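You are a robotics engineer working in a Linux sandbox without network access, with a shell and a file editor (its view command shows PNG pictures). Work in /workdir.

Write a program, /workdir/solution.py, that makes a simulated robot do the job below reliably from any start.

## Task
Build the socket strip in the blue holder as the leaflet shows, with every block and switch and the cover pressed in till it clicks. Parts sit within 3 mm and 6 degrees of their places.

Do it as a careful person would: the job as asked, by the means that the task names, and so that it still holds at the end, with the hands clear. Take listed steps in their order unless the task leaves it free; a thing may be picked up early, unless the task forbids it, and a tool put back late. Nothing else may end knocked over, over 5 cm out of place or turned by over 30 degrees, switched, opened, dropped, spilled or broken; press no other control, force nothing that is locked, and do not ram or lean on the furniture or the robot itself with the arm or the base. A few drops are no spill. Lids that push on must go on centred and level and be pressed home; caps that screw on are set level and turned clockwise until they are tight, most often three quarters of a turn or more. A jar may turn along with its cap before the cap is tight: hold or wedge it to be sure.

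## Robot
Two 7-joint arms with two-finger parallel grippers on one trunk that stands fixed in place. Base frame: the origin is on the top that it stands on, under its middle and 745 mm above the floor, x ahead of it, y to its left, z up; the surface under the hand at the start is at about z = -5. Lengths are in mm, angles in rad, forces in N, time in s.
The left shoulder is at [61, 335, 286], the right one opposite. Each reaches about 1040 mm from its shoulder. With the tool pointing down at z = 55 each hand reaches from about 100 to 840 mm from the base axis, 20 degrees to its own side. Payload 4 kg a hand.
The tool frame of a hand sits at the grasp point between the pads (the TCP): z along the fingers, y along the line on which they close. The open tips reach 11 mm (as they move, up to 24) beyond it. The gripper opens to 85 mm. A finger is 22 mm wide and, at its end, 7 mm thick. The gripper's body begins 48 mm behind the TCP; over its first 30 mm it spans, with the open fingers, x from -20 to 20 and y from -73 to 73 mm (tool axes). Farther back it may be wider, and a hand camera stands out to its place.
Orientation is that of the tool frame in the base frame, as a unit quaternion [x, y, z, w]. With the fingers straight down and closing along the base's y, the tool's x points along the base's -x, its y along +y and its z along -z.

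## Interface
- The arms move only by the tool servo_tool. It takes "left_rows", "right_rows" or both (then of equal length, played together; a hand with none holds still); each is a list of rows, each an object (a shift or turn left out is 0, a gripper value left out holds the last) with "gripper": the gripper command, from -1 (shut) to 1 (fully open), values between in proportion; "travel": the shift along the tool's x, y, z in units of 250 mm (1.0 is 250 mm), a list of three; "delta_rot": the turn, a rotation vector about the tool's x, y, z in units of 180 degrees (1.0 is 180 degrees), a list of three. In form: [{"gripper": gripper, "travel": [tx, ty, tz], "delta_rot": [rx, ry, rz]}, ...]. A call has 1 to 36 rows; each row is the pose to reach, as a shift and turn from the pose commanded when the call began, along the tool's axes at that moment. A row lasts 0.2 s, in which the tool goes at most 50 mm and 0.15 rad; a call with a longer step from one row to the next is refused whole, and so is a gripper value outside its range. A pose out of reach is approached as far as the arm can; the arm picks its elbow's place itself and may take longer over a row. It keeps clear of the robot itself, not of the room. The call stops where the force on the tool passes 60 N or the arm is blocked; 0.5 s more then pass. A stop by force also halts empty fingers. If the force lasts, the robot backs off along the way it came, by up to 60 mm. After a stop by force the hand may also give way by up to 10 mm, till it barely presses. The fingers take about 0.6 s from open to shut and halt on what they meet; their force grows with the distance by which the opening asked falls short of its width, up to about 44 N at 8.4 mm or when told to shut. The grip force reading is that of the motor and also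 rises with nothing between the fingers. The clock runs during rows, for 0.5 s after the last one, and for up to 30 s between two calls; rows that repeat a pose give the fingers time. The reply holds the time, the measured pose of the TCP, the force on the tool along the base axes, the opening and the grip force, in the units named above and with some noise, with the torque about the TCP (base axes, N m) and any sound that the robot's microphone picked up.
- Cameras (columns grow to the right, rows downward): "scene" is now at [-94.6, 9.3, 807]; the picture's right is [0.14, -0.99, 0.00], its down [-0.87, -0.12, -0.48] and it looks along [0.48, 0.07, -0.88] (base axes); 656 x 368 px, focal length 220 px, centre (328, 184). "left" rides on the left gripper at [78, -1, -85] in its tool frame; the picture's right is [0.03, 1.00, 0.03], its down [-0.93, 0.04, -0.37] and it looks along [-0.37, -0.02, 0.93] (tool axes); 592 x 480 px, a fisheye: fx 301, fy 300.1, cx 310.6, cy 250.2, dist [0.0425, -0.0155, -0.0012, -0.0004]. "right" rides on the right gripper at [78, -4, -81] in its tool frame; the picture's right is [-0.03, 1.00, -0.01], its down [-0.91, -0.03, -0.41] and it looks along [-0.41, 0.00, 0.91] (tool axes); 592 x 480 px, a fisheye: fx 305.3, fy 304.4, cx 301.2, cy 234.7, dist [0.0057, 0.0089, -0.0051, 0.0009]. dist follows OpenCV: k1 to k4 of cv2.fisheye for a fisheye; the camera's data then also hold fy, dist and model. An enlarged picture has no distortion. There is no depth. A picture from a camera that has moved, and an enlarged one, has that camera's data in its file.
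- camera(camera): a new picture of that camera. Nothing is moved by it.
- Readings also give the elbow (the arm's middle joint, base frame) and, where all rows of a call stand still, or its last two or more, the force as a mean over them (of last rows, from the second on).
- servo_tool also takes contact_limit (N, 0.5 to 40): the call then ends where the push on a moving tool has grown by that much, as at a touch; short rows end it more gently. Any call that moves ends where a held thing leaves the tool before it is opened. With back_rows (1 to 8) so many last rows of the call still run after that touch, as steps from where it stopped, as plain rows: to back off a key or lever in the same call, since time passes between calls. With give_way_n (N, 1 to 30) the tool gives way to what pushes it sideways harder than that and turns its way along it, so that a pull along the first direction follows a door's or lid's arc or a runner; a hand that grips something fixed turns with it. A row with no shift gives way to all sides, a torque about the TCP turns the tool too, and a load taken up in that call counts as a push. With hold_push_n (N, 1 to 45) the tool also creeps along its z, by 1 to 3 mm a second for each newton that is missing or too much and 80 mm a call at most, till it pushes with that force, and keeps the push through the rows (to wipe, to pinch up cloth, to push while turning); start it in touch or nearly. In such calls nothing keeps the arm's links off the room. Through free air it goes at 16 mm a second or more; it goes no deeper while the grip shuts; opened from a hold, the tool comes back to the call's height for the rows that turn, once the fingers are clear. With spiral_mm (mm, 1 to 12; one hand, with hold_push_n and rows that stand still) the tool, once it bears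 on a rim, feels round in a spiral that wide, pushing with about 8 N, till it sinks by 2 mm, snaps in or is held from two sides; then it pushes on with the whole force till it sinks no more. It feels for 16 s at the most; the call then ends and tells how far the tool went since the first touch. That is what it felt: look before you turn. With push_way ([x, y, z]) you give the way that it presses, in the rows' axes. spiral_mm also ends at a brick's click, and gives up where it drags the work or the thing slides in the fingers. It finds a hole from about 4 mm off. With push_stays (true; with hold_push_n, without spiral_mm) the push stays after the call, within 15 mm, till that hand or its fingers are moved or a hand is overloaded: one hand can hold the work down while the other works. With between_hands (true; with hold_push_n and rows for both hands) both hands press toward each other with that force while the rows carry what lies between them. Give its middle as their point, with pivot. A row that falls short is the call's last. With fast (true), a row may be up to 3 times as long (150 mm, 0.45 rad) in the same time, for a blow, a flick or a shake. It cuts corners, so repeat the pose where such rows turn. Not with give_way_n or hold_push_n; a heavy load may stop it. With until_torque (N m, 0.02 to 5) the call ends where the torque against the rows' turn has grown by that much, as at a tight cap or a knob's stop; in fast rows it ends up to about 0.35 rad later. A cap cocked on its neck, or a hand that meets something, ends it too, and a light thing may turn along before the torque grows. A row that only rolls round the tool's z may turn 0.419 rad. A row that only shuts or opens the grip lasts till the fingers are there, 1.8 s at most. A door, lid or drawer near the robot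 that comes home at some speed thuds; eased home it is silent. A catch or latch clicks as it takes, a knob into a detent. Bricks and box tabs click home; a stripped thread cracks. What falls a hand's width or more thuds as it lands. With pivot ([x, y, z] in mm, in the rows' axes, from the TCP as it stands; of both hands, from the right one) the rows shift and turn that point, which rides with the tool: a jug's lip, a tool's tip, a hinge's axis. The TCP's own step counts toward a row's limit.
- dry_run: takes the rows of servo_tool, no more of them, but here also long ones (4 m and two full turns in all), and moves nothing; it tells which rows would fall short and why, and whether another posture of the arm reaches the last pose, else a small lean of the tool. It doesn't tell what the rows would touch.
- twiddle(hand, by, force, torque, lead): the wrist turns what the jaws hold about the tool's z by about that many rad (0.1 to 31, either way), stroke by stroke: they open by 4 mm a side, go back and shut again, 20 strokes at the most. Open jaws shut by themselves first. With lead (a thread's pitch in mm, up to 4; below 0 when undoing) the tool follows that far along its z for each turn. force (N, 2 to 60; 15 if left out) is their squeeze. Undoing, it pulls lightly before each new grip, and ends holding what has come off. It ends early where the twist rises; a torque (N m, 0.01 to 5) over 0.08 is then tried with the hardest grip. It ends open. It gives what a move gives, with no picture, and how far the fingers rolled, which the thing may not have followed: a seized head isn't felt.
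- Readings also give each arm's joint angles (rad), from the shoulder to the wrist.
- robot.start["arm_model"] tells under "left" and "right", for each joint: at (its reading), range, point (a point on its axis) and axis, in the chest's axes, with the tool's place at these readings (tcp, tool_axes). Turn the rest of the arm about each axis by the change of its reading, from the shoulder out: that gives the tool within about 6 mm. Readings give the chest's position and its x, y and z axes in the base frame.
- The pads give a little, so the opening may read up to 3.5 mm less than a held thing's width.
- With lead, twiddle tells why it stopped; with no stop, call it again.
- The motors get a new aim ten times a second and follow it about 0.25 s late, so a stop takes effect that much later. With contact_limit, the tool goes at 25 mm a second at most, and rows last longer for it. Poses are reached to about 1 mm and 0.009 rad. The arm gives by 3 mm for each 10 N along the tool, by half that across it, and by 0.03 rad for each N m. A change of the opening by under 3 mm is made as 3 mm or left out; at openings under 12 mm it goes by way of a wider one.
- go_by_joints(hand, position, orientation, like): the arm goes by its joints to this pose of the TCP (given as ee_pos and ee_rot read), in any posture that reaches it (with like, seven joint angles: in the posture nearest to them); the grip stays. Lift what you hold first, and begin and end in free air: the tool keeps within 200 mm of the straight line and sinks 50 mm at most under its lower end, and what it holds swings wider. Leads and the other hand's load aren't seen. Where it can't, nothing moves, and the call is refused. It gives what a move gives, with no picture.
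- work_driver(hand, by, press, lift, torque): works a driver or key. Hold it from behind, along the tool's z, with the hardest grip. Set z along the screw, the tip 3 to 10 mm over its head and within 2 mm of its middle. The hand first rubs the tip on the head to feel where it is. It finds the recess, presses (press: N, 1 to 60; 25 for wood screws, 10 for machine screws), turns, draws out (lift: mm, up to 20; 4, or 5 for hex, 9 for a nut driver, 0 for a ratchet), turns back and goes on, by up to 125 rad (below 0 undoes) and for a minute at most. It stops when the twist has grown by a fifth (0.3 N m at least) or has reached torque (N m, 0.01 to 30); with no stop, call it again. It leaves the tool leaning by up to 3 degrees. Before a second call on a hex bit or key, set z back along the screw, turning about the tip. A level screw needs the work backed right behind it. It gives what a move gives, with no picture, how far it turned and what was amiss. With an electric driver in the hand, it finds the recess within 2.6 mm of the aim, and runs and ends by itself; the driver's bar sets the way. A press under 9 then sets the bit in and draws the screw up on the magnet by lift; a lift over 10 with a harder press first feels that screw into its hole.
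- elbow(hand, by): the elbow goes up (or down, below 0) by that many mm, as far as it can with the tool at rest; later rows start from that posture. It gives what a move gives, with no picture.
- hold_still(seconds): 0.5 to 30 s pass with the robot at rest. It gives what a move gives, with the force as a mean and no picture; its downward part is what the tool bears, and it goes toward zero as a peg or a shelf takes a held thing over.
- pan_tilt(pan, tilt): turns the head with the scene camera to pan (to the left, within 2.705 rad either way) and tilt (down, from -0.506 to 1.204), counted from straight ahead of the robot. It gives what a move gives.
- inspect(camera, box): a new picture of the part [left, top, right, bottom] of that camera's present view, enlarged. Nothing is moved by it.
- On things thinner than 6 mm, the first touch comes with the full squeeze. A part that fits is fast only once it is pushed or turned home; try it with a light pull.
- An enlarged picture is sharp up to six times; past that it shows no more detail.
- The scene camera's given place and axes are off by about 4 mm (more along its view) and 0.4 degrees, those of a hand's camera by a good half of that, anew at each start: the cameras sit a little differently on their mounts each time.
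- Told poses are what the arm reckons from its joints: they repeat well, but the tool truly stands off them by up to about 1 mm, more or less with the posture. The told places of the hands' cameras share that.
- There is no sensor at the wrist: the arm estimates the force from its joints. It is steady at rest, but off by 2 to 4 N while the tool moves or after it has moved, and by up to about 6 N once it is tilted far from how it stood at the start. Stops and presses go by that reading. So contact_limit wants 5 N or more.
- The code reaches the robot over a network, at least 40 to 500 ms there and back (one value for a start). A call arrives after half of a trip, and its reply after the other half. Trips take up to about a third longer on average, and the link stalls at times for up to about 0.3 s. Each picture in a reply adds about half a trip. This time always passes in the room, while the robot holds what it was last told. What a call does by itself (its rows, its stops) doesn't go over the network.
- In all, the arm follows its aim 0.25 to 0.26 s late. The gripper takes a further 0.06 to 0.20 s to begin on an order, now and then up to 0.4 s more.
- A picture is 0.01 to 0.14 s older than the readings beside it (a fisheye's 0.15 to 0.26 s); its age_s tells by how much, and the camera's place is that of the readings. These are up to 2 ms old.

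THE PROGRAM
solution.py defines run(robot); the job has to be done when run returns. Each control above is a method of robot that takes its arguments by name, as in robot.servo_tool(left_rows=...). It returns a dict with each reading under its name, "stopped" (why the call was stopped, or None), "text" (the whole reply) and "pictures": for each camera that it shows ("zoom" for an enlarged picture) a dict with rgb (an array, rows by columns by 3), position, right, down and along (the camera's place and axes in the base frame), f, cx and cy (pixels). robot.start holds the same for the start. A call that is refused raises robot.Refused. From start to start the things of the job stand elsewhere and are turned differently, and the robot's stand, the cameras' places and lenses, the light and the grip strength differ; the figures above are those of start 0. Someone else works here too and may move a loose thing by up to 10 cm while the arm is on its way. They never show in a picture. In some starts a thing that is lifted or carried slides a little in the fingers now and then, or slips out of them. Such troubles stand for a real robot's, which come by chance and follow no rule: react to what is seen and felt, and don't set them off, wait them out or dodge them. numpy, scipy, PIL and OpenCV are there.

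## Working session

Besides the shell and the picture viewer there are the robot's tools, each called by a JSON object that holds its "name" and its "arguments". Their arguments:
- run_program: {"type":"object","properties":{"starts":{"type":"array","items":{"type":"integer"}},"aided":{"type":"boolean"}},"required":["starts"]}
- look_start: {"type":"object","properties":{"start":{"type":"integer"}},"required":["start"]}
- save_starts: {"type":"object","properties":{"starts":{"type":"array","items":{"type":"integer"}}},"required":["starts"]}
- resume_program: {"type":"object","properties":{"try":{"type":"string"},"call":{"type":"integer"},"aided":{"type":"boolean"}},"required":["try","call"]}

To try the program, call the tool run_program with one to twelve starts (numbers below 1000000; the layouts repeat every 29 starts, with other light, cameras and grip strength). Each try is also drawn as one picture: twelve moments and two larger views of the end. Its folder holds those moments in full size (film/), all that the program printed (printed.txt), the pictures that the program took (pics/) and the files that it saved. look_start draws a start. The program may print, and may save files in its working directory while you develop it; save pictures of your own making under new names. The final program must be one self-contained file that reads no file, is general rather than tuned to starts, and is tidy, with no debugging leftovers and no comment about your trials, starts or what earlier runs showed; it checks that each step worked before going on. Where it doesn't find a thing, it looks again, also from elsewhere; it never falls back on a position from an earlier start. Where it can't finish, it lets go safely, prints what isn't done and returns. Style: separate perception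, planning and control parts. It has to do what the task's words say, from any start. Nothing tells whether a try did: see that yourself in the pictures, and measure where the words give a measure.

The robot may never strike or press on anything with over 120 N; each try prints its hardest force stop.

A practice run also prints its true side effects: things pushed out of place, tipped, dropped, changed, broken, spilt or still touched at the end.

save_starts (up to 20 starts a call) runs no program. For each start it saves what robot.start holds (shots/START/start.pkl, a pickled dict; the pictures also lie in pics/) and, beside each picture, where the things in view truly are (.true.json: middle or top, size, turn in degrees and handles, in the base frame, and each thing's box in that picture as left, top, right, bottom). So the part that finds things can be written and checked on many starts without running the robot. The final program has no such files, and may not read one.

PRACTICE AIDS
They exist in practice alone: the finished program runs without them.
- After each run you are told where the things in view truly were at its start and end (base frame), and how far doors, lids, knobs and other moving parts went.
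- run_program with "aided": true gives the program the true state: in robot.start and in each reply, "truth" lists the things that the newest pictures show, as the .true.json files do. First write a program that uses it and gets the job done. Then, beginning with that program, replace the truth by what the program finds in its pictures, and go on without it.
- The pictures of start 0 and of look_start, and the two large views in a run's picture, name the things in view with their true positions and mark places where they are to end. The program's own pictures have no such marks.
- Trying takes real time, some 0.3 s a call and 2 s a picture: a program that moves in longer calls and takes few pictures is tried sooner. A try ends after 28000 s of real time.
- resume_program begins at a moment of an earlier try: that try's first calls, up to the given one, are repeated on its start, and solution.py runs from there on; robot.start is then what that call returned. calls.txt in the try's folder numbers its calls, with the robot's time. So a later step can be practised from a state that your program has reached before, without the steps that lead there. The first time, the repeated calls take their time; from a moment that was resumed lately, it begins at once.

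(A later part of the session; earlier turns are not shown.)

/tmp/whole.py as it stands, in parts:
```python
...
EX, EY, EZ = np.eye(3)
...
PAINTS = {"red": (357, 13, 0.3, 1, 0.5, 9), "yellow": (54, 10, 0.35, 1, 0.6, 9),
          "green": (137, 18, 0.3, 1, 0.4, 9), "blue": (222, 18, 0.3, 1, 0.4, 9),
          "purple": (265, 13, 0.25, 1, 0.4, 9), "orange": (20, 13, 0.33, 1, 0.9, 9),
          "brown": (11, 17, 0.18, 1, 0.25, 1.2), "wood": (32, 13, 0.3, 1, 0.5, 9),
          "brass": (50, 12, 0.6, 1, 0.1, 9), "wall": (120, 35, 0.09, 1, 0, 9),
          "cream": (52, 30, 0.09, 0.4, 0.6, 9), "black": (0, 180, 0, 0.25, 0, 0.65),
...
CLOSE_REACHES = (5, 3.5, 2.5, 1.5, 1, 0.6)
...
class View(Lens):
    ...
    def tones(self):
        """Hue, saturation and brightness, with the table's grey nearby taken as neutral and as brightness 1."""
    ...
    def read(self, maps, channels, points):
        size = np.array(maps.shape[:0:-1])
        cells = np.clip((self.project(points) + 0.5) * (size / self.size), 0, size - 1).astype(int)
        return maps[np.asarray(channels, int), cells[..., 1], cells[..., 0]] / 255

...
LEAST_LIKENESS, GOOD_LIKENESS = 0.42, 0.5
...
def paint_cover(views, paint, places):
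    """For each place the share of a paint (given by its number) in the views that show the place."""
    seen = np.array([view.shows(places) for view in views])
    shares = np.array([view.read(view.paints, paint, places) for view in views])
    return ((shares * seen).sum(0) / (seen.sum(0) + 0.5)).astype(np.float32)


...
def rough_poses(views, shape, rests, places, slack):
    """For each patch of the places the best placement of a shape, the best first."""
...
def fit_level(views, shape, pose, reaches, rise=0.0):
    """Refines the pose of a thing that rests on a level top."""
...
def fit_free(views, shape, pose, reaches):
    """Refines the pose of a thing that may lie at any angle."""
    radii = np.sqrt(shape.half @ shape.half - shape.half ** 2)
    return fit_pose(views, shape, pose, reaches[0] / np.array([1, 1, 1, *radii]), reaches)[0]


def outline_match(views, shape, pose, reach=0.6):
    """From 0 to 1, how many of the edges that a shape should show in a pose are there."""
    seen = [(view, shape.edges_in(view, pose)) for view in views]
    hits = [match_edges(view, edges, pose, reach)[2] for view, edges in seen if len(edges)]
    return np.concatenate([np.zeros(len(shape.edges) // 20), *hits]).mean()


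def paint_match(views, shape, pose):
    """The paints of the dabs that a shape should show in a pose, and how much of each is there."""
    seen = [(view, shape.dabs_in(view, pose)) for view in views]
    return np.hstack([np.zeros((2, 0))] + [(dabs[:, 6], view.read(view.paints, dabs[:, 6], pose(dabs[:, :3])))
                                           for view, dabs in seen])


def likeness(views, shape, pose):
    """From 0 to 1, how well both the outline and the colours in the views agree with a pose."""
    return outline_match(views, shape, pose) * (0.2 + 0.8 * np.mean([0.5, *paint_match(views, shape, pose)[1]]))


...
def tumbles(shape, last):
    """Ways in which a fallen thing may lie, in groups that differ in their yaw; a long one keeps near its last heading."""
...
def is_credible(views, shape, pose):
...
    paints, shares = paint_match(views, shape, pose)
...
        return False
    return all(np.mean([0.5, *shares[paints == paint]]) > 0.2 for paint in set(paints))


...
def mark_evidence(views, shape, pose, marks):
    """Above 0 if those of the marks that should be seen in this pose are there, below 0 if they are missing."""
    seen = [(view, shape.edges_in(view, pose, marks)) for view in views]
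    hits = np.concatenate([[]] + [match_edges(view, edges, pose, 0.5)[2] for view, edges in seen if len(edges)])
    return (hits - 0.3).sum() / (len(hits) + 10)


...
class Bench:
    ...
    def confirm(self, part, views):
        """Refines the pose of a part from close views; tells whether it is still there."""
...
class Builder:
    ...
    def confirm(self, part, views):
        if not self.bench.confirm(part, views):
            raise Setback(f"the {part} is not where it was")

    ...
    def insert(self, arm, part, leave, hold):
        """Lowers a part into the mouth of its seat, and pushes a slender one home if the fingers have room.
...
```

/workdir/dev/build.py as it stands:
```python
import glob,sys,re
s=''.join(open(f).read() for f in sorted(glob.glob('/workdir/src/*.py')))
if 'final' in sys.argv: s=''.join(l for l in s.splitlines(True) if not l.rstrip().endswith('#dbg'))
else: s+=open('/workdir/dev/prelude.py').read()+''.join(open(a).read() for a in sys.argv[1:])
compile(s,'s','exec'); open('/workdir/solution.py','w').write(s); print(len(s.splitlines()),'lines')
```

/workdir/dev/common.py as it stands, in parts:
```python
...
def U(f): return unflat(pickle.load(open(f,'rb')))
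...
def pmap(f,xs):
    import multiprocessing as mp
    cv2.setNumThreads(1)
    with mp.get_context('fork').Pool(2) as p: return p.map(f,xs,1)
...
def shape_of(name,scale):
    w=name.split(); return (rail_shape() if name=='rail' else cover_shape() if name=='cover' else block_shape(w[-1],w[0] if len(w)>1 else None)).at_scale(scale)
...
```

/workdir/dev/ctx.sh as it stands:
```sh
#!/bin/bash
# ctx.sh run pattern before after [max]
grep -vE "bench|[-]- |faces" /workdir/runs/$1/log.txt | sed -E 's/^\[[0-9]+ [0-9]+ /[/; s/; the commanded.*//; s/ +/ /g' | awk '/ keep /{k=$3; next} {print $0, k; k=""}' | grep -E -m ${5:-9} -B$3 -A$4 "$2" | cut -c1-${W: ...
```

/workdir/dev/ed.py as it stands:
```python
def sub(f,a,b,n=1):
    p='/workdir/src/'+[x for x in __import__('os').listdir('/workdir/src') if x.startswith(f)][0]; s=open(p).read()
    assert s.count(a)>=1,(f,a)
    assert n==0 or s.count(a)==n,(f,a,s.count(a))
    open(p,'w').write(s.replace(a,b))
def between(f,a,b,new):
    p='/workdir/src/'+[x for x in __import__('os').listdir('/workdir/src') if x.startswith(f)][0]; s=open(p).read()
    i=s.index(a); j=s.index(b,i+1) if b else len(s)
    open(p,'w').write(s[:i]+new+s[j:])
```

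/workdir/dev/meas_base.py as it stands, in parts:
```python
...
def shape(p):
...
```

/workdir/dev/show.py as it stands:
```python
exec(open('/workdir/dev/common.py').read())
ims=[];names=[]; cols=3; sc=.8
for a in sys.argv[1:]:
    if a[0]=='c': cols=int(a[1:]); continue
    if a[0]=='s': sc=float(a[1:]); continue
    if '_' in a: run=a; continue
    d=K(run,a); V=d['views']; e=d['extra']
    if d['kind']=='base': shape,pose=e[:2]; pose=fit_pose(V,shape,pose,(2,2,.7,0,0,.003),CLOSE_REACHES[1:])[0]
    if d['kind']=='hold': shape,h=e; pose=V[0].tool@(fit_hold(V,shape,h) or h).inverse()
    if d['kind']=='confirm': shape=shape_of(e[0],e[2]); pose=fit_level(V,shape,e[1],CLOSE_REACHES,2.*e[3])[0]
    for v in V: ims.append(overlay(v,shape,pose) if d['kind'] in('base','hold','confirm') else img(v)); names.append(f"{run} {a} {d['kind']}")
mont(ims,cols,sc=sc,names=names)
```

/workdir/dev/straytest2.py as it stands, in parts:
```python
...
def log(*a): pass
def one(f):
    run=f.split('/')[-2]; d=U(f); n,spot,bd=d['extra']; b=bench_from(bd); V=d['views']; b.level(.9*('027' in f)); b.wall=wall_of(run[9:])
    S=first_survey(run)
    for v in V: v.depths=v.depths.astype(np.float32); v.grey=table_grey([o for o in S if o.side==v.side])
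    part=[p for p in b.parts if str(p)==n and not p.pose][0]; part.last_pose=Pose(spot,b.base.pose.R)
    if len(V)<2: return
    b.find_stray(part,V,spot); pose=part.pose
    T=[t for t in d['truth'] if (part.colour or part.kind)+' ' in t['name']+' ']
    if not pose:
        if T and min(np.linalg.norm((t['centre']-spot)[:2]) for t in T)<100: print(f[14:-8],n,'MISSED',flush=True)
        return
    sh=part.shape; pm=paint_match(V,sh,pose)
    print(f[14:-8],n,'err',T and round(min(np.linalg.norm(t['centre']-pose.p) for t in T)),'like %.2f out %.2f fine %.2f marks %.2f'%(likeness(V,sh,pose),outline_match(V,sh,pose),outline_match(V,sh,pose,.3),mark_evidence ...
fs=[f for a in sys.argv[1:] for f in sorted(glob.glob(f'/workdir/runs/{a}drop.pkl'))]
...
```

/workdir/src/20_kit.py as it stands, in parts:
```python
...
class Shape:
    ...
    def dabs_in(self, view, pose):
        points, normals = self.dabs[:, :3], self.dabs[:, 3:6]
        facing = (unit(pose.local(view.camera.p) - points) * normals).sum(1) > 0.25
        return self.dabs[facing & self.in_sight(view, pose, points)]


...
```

```bash
cd /workdir && tail -1 /tmp/stray3.txt; grep -n "choosy" src/55_plan.py; cat > /tmp/e.py <<'E'
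exec(open('/workdir/dev/ed.py').read())
between('35','def is_credible(','def mark_evidence(','''def is_credible(views, shape, pose):
    """Whether each paint of a shape shows; what shows no colour needs a close outline, as holes look like it too."""
    paints, shares = paint_match(views, shape, pose)
    if {list(PAINTS)[int(paint)] for paint in paints} <= {"black", "grey"} and outline_match(views, shape, pose) < 0.76:
        return False
    return all(np.mean([0.5, *shares[paints == paint]]) > 0.2 for paint in set(paints))


def stray_sightings(views, shape, last, places):
    """The poses, best first, in which a fallen thing seems to lie with its middle at one of some places.

    What it lies on may tint it, so a very close outline makes up for colours that are off."""
    if not shape.long:
        places = places[sum(paint_cover(views, paint, places) for paint in set(shape.dabs[:, 6])) > 0.35]
    fits = []
    for pose in [last] + [pose for rests in tumbles(shape, last) for pose in rough_poses(views, shape, rests, places, 3)[:4]]:
        pose = fit_free(views, shape, pose, CLOSE_REACHES)
        score = likeness(views, shape, pose) + 3 * max(0.0, outline_match(views, shape, pose) - 0.77) * (not shape.long)
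        if score > GOOD_LIKENESS and is_credible(views, shape, pose):
            fits.append((score + 0.3 * mark_evidence(views, shape, pose, shape.marks), pose))
    log('strays', len(places), sorted([round(float(s[0]), 2) for s in fits])[::-1][:8])  #dbg
    return [pose for _, pose in sorted(fits, key=lambda fit: -fit[0])]


''')
E
python /tmp/e.py; timeout 560 python dev/straytest2.py '054_start127/k02[0-7]' '054_start180/k*' '051_start11[28]/k*' '049_start1*/k*' '042_start2946/k0[25]*' 2>&1 | tail -40
```

```text
done
280:        for choosy, (_, side, q, sight) in product((True, False), sorted(options, key=lambda option: option[0])):
283:            if choosy and (space.gaps(ray).min() < 15 or any(box.grown(10).hides(ray[-1], ray[0]) for box in (*MAST, *stand))):
054_start127/k020 mains err [] like 0.41 out 0.86 fine 0.86 marks 0.47 paint [0.33] low 13
054_start127/k021 mains err [] like 0.42 out 0.82 fine 0.82 marks 0.40 paint [0.39] low 13
054_start127/k022 mains err [] like 0.44 out 0.85 fine 0.85 marks 0.46 paint [0.39] low 13
054_start127/k024 mains err [] like 0.40 out 0.86 fine 0.86 marks 0.56 paint [0.32] low 13
054_start127/k027 mains err [] like 0.46 out 0.88 fine 0.88 marks 0.53 paint [0.4] low 12
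054_start180/k049 outlet err [] like 0.81 out 0.83 fine 0.83 marks 0.57 paint [1.0, 0.98] low 7
054_start180/k094 green switch err [] like 0.25 out 0.76 fine 0.76 marks 0.22 paint [0.17, 0.12] low 11
054_start180/k098 green switch err [] like 0.39 out 0.82 fine 0.82 marks 0.50 paint [0.33, 0.33] low 12
054_start180/k097 green switch err [] like 0.32 out 0.84 fine 0.84 marks 0.52 paint [0.33, 0.0] low 11
051_start112/k029 breaker err [] like 0.78 out 0.86 fine 0.86 marks 0.56 paint [1.0, 0.88] low -1
051_start118/k087 blue switch err [] like 0.70 out 0.90 fine 0.90 marks 0.60 paint [0.8, 0.7] low 13
049_start100/k006 rail err [] like 0.81 out 0.96 fine 0.96 marks 0.00 paint [0.83] low 3
049_start104/k023 fuse err [] like 0.75 out 0.83 fine 0.83 marks 0.45 paint [0.9] low 13
049_start105/k033 breaker err [] like 0.72 out 0.89 fine 0.89 marks 0.60 paint [1.0, 0.75] low 13
049_start105/k036 breaker err [] like 0.77 out 0.88 fine 0.88 marks 0.62 paint [1.0, 0.8] low 12
049_start105/k039 breaker err [] like 0.87 out 0.89 fine 0.89 marks 0.62 paint [1.0, 1.0] low 12
049_start105/k042 breaker err [] like 0.65 out 0.89 fine 0.89 marks 0.63 paint [0.77, 0.63] low 12
049_start111/k009 rail err [] like 0.51 out 0.94 fine 0.94 marks 0.00 paint [0.42] low 4
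049_start105/k045 breaker err [] like 0.78 out 0.87 fine 0.87 marks 0.62 paint [1.0, 0.79] low 12
042_start2946/k025 mains err [] like 0.88 out 0.90 fine 0.90 marks 0.52 paint [0.98] low 12
042_start2946/k028 mains err [] like 0.85 out 0.90 fine 0.90 marks 0.49 paint [0.94] low 11
042_start2946/k051 mains err [] like 0.54 out 0.90 fine 0.90 marks 0.18 paint [0.5] low 4
```

```bash
cd /workdir && W=150 dev/ctx.sh 054_start180 "green switch does not go home" 36 34 1 | grep -vE "push (12|16|20|28|33|39) "; python dev/show.py 054_start180 94 98 c4 s.7
```

```text
[c950] EVENT servo_tool None snap 
[c950] push 24 [179.6 321.4 62.8] [0.7, -0.3, 24.4] True [0.16 0.02] 
[c952] proud -0.41 
[c956] confirm green switch 1 0.88 [ 0.31 -1.65 0. ] 0.33 True at [389.11 69.42 -0.48] k084confirm
[c956] route green switch 118.15 50 [('l', 40, 24, 5, 389, 69), ('l', 50, 24, 5, 398, -110), ('r', 0, 15, 7, 398, -110), ('r', 0, 15, 7, 184, 259)] 
[c960] confirm green switch 1 0.88 [-0.36 -0.24 0. ] 0.08 True at [388.75 69.18 -0.48] k085confirm
[c967] grip 24.06 24.0 
[c974] hold [(0.9, [0.2, -0.1, -0.3], 0.3), (0.84, [1.3, -0.0, -1.7], 0.5)] k086hold
[c982] route green switch 68.04 2 [('r', 0, 15, 7, 398, -110), ('r', 0, 15, 7, 184, 259)] 
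[c991] confirm green switch 1 0.87 [ 0.64 0.88 -0. ] 0.11 True at [ 398.64 -109.12 9.04] k087confirm
[c998] grip 15.04 15.4 
[c1002] hold [(0.91, [0.2, -0.0, 0.1], -0.3), (0.83, [0.6, -0.0, -0.6], -0.5)] k088hold
[c1004] base 1 0.5 [-0.74 0.54 -0. ] -84.78 at [179.77 298.41 10.35] k089base
[c1007] insert 11.84 6.0 [-0.08 -0.55 7.74] 
[c1010] press right 0.0 [ 0. 0. 19.88] 
[c1014] base 1 0.56 [ 0.1 -0.01 0. ] -84.79 at [179.87 298.4 10.35] k090base
[c1020] push 8 [183.3 260.3 68.7] [-1.0, -0.1, 5.8] False [ 0.09 -0.54] 
[c1025] proud 3.66 
[c1025] press right 7.0 [ -0. -10.9 21.22] 
[c1029] base 1 0.54 [ 0.01 -0.15 0. ] -84.82 at [179.88 298.25 10.35] k091base
[c1035] push 8 [175.5 258.9 67.3] [-1.6, 0.2, 3.4] False [-0.15 -0.1 ] 
[c1039] proud 3.4 
[c1039] press right 14.0 [-10.64 0. 22.54] 
[c1043] base 1 0.44 [ 0.32 -0.69 0. ] -84.78 at [180.2 297.56 10.35] k092base
[c1049] push 8 [182.6 263.9 68.5] [-0.5, 0.9, 3.5] False [ 0.56 -0.16] 
[c1053] proud 3.71 
[c1053] SETBACK the green switch does not go home 
[c1097] strays 1345 [0.59, 0.58, 0.57, 0.55] k094drop
[c1097] stray green switch 4 [188.4 254.6 27.76] [0.82 0.56 0.08] False 
[c1097] stray green switch 4 [189.33 260.93 30.6 ] [ 0.26 -0.94 -0.21] True 
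[c1097] route green switch 200.28 92 [('l', 50, 37, 22, 189, 261), ('l', 33, 37, 22, 326, 70), ('l', 40, 15, 3, 326, 70), ('l', 50, 15, 3, 344, -20), 
[c1101] confirm green switch 1 0.65 [-0.4 -0.65 0. ] 5.75 False at [188.93 260.27 30.6 ] k095confirm
[c1109] grip 36.79 25.9 
[c1110] SETBACK the fingers missed the green switch 
[c1156] strays 1340 [] k097drop
[c1169] strays 1212 [0.68, 0.68, 0.64, 0.54, 0.54] k098drop
[c1169] stray green switch 3 [185.09 257.46 22.49] [0.1 0.06 0.99] True 
[c1169] press left 27.0 [-0. -9.74 24.86] 
[c1173] base 1 0.43 [-0.62 -0.51 -0. ] -84.86 at [179.58 297.05 10.35] k099base
[c1176] push 8 [184.2 258.7 70.6] [-0.3, 1.6, 2.2] False [-0.05 -0.26] 
[c1180] EVENT servo_tool None snap 
[c1180] push 24 [181.7 259.7 63. ] [-0.8, 5.1, 22.0] True [ 2.63 -1.3 ] 
[c1182] proud -0.21 
[c1186] confirm blue switch 1 0.9 [ 0.1 -0.44 -0. ] 0.04 True at [115.19 136.75 -0.48] k100confirm
[c1186] route blue switch 167.24 14 [('l', 27, 24, 8, 115, 137), ('l', 63, 24, 8, 236, -74), ('l', 20, 24, 11, 236, -74), ('l', 20, 24, 11, 189, 196)]
[c1190] confirm blue switch 1 0.89 [-0.54 -0.12 0. ] 0.2 True at [114.65 136.63 -0.48] k101confirm
[c1197] grip 24.06 24.0 
[c1207] hold [(0.55, [-0.2, -0.0, -0.1], -0.1), (0.83, [-0.2, 0.1, -2.4], 0.2)] k102hold
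[c1215] route blue switch 76.61 2 [('l', 20, 24, 11, 236, -74), ('l', 20, 24, 11, 189, 196)] 
[c1220] confirm blue switch 1 0.87 [-0.85 -0.64 -0. ] 0.8 True at [235.15 -74.64 9.04] k103confirm
[c1227] grip 24.06 24.0 
[c1234] hold [(0.83, [-0.7, 0.1, -0.4], -0.7), (0.87, [0.1, 0.0, -2.3], -0.5)] k104hold
[c1236] base 1 0.51 [ 0.78 -0.3 0. ] -84.85 at [180.36 296.75 10.35] k105base
[c1241] insert 11.84 4.84 [ 0.01 -0.8 7.93] 
[c1244] press left 14.0 [-10.64 0. 22.54] 
[c1248] base 1 0.37 [ 0.26 1.01 -0. ] -84.75 at [180.62 297.77 10.35] k106base
[c1252] push 8 [189.5 201.9 69.2] [0.8, 1.1, 4.0] False [-0.07 -0.04] 
```

View /tmp/m.png

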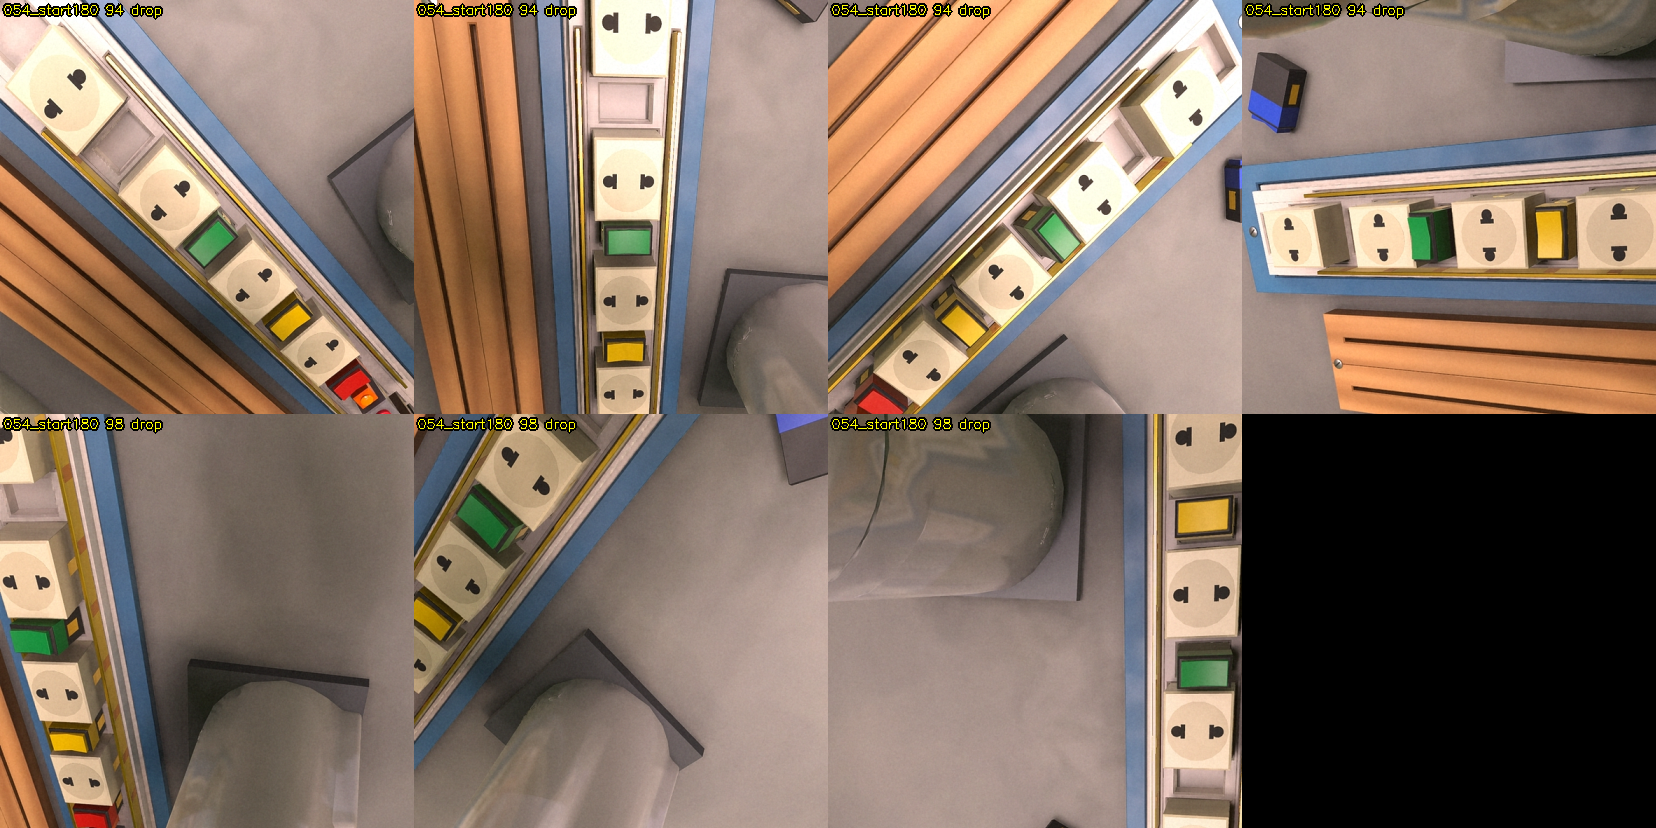

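```bash
cd /workdir && sed -n 60,135p src/20_kit.py; cat > dev/huetest.py <<'E'
exec(open('/workdir/dev/common.py').read())
from collections import defaultdict
def log(*a): pass
def one(run):
    out=defaultdict(list)
    for f in sorted(glob.glob(run+'/k*confirm.pkl')):
        d=U(f); e=d['extra']
        if e[0] in('rail','cover') or not d['views']: continue
        v=d['views'][0]; v.depths=v.depths.astype(np.float32); shape=shape_of(e[0],e[2]); pose=fit_level([v],shape,e[1],CLOSE_REACHES)[0]
        if outline_match([v],shape,pose)<.75: continue
        dabs=shape.dabs_in(v,pose); T=np.array(v.tones())*255
        for db in dabs:
            p=pose(db[None,:3]); out[list(PAINTS)[int(db[6])]].append([*(v.read(T,k,p)[0] for k in range(3)),v.read(v.paints,db[6],p)[0]])
    res={}
    for k,x in out.items():
        x=np.array(x); x[:,0]=(x[:,0]-PAINTS[k][0]+180)%360-180; res[k]=[*np.median(x[:,:3],0),x[:,3].mean()]
    return res
runs=sorted(glob.glob('/workdir/runs/05[124]_*')+glob.glob('/workdir/runs/049_*'))
R=pmap(one,runs)
for k in PAINTS:
    x=np.array([r[k] for r in R if k in r]); names=[n[-3:] for n,r in zip(runs,R) if k in r]
    if len(x): print(k,PAINTS[k],'hue',np.percentile(x[:,0],[0,50,100]).round(),'sat',np.percentile(x[:,1],[0,50,100]),'val',np.percentile(x[:,2],[0,50,100]),'share',np.percentile(x[:,3],[0,10,50]),names[x[:,3].argmin()])
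E
timeout 570 python dev/huetest.py
```

```text
    def in_sight(self, view, pose, points):
        seen, eye = view.shows(pose(points)), pose.local(view.camera.p)
        for box in self.solids:
            seen &= ~box.grown(-np.minimum(CHAMFER, box.half / 2)).hides(eye, points)
        return seen

    def edges_in(self, view, pose, edges=None):
        edges = self.edges if edges is None else edges
        return edges[edges.facing(pose.local(view.camera.p)) & self.in_sight(view, pose, edges.points)]

    def dabs_in(self, view, pose):
        points, normals = self.dabs[:, :3], self.dabs[:, 3:6]
        facing = (unit(pose.local(view.camera.p) - points) * normals).sum(1) > 0.25
        return self.dabs[facing & self.in_sight(view, pose, points)]


def pocket_middles():
    pitches = np.array([FOOTPRINTS[kind][0] + POCKET_WALL for kind in POCKETS])
    return np.cumsum(pitches) - pitches / 2 - pitches.sum() / 2


def pocket_outlines(z, margin):
    return [Edges.rectangle((x, 0, z), np.array(FOOTPRINTS[kind]) / 2 + margin, 3, bright=1)
            for x, kind in zip(pocket_middles(), POCKETS)]


def upright_edges(half, step):
    return [Edges.line(np.multiply(half, (x, y, -1)), np.multiply(half, (x, y, 1)), step, (EX * x, EY * y))
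            for x, y in product((1, -1), repeat=2)]


def rocker_edges():
    """The outline of a switch's rocker, which dips in its middle."""
    edges = [Edges.rim(BLOCK_TOP, (5.6, 10), 2, (0, 0))]
    for x, y in product((1, -1), repeat=2):
        corner = (5.6 * x, 10 * y, BLOCK_TOP + 2.4)
        edges += [Edges.line(corner, (5.6 * x, 0, BLOCK_TOP + 1.4), 2, (EZ, EX * x)),
                  Edges.line(corner, (0, *corner[1:]), 2, (EZ, EY * y))]
    return edges


def block_marks(kind, half):
    """The details that tell a block's top from its foot."""
    top = EZ * BLOCK_TOP
    marks = {
        "mains": [Edges.circle(top + EY * y, radius, bright) for y in (4.4, -4.4)
                  for radius, bright in ((5.3, 1), (1.4, -1))],
        "fuse": [Edges.rectangle(top, (0.75, 8), 1.5, bright=1)],
        "breaker": [Edges.circle(top + EZ * 2.6, 4.9, raised=True)],
        "lamp": [Edges.circle(top + EZ * 1.3, 3.7, raised=True)],
        "switch": [Edges.rim(4, half[:2], 3, (0, 0))],
        "outlet": [Edges.circle(top + EY * y, 2.6, bright=1) for y in (9.9, -9.9)],
        "charger": [Edges.rectangle(top + EX * x, (1.6, 4.5), 1.5, bright=1) for x in (4.2, -4.2)],
    }[kind]
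    contact = Edges.rectangle((0, 0, 0), (3, 5.5), 1.5)
    return marks + [contact.placed(Pose((0, side * half[1], -3.5), turn(-EX * side * QUARTER)))
                    for side in (1, -1) if kind != "lamp"]


def block_dabs(kind, colour, half):
    dabs = []
    for axis, side in product(range(3), (1, -1)):
        normal = np.eye(3)[axis] * side
        for a, b in product((-0.55, 0.55), repeat=2):
            point = np.insert([a, b], axis, side) * half
            paint = "white" if kind == "outlet" and normal[2] > 0 else BODY_PAINTS[kind]
            dabs.append((point, normal, colour if colour and point[2] > 4 else paint))
        if kind == "breaker":
            dabs += [(EZ * (BLOCK_TOP + 1.7) + normal * (3, 3, 1), normal, "red")] * 3
    return dabs


def block_shape(kind, colour):
    half = np.array([*np.divide(FOOTPRINTS[kind], 2), BLOCK_TOP])
    edges = upright_edges(half - EZ * CHAMFER, 2)
    for end in (-1, 1):
red (357, 13, 0.3, 1, 0.5, 9) hue [-10.   2.  15.] sat [0.56 0.71 0.84] val [0.42 1.   1.43] share [0.82 0.92 1.  ] 126
yellow (54, 10, 0.35, 1, 0.6, 9) hue [-12.  -5.   3.] sat [0.48 0.74 0.97] val [0.85 1.35 1.95] share [0.77 0.88 0.97] 103
green (137, 18, 0.3, 1, 0.4, 9) hue [-12.  -0.  10.] sat [0.37 0.55 0.72] val [0.59 0.89 1.36] share [0.93 0.96 1.  ] 119
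blue (222, 18, 0.3, 1, 0.4, 9) hue [ 0.  7. 13.] sat [0.51 0.63 0.75] val [0.68 1.14 1.65] share [0.96 0.98 1.  ] 119
purple (265, 13, 0.25, 1, 0.4, 9) hue [-5. -0.  6.] sat [0.43 0.52 0.62] val [0.55 0.85 1.44] share [0.97 0.99 1.  ] 124
orange (20, 13, 0.33, 1, 0.9, 9) hue [-8. -1.  7.] sat [0.53 0.75 0.93] val [0.69 1.14 1.52] share [0.49 0.6  0.81] 117
brown (11, 17, 0.18, 1, 0.25, 1.2) hue [-6.  7. 15.] sat [0.24 0.44 0.62] val [0.38 0.53 0.85] share [0.81 0.91 0.97] 111
cream (52, 30, 0.09, 0.4, 0.6, 9) hue [-21.   1.  16.] sat [0.11 0.2  0.3 ] val [0.51 0.84 1.11] share [0.73 0.79 0.97] 117
black (0, 180, 0, 0.25, 0, 0.65) hue [-122.   22.   80.] sat [0.03 0.04 0.08] val [0.29 0.38 0.46] share [0.84 0.86 0.93] 127
grey (0, 180, 0, 0.13, 0.55, 1.8) hue [-148.  -97.  111.] sat [0.03 0.04 0.09] val [0.42 0.74 1.12] share [0.59 0.67 0.77] 101
white (0, 180, 0, 0.24, 1.2, 9) hue [31. 45. 62.] sat [0.12 0.18 0.25] val [1.12 1.45 1.77] share [0.65 0.84 0.95] 151
```

```bash
cd /workdir && sed -n 135,150p src/20_kit.py; cat > /tmp/e.py <<'E'
exec(open('/workdir/dev/ed.py').read())
sub('20','''            point = np.insert([a, b], axis, side) * half
''','''            point = np.insert([a, b], axis, side) * half + 2.2 * EZ * bool(kind == "switch" and normal[2] > 0)
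''')
E
python /tmp/e.py; sed -i "s/'low %.0f'%(sh.body/pose.p.round(),pose.R[2],'low %.0f'%(sh.body/" dev/straytest2.py; timeout 560 python dev/straytest2.py '054_start180/k09*' '051_start118/k*' '052_start151/k*' '029_start60/k06[0-6]' '027_start[56]/k04*' 2>&1 | tail -40
```

```text
    for end in (-1, 1):
        edges += [Edges.rim(end * (BLOCK_TOP - CHAMFER), half[:2], 2, (0, end * QUARTER / 2)),
                  Edges.rim(end * BLOCK_TOP, half[:2] - CHAMFER, 2, (end * QUARTER / 2, end * QUARTER))]
    if kind == "switch":
        edges[-1:] = rocker_edges()
    solids = [Box(Pose(), half)] + ([Box(Pose(EZ * BLOCK_TOP), KNOBS[kind])] if kind in KNOBS else [])
    return Shape(solids, edges, block_dabs(kind, colour, half), block_marks(kind, half))


def base_shape():
    edges = pocket_outlines(0.3, 0.35) + pocket_outlines(RIM_Z, 1.45)
    edges += [Edges.rectangle(EZ * 0, DECK_HALF, 4, bright=-1), Edges.rectangle(EZ * HOLDER_Z, HOLDER_HALF, 2)]
    edges += [Edges.rectangle((0, y, -0.9), (130.7, 1.35), 6, bright=1) for y in (SLOT_Y, -SLOT_Y)]
    dabs = [(point, EZ, "blue") for point in Edges.rectangle(EZ * HOLDER_Z, (198, 36.5), 25).points]
    solids = [Box(Pose(EZ * (TABLE_Z + top) / 2), (*half, (top - TABLE_Z) / 2))
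              for half, top in ((DECK_HALF, 0), (HOLDER_HALF, HOLDER_Z))]
054_start180/k094 green switch err [] like 0.64 out 0.83 fine 0.83 marks 0.53 paint [0.82, 0.25] [184. 257.  21.] [-0.11  0.01  0.99] low 12
054_start180/k097 green switch err [] like 0.71 out 0.84 fine 0.84 marks 0.52 paint [0.93, 0.0] [185. 258.  22.] [0.1  0.06 0.99] low 11
054_start180/k098 green switch err [] like 0.59 out 0.82 fine 0.82 marks 0.50 paint [0.78, 0.33] [185. 257.  23.] [0.1  0.06 0.99] low 12
051_start118/k087 blue switch err [] like 0.70 out 0.90 fine 0.90 marks 0.60 paint [0.8, 0.7] [324. 284.  12.] [1.   0.03 0.02] low 13
052_start151/k067 yellow switch err [] like 0.86 out 0.91 fine 0.91 marks 0.64 paint [0.98, 0.83] [223. 290.  18.] [0.   0.7  0.71] low 4
052_start151/k082 green switch err [] like 0.58 out 0.91 fine 0.91 marks 0.61 paint [0.67, 0.47] [256. 399.  12.] [ 1.  0. -0.] low 11
027_start5/k041 blue switch err 2 like 0.66 out 0.90 fine 0.90 marks 0.59 paint [1.0, 0.36] [451. 103.  32.] [1.   0.   0.01] low 33
027_start5/k045 yellow switch err 2 like 0.73 out 0.92 fine 0.92 marks 0.59 paint [0.76, 0.75] [263. 172.  17.] [ 1.   -0.    0.01] low 19
027_start5/k047 breaker err 1 like 0.72 out 0.86 fine 0.86 marks 0.54 paint [1.0, 0.73] [335.  14.  13.] [1.   0.   0.01] low 13
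027_start5/k049 outlet err 1 like 0.56 out 0.75 fine 0.75 marks 0.08 paint [0.64, 1.0] [ 355. -104.   10.] [ 1.   -0.01 -0.01] low -1
027_start6/k042 fuse err 1 like 0.83 out 0.86 fine 0.86 marks 0.46 paint [0.97] [326. 199.   3.] [0.9  0.   0.43] low -1
027_start6/k040 outlet err 2 like 0.69 out 0.72 fine 0.72 marks 0.48 paint [0.95] [288. 116.  10.] [ 0.   -1.    0.01] low 2
027_start6/k046 yellow switch err 3 like 0.66 out 0.91 fine 0.91 marks 0.60 paint [1.0, 0.43] [267. 406.  13.] [ 1.   -0.06 -0.03] low 12
027_start6/k044 outlet err 0 like 0.71 out 0.77 fine 0.77 marks 0.42 paint [0.91] [269. 125.   8.] [-0.  1. -0.] low 0
027_start6/k048 cover MISSED
```

```bash
cd /workdir && python dev/build.py && rm -rf /tmp/src_056 && cp -r src /tmp/src_056
```

```text
2400 lines
```

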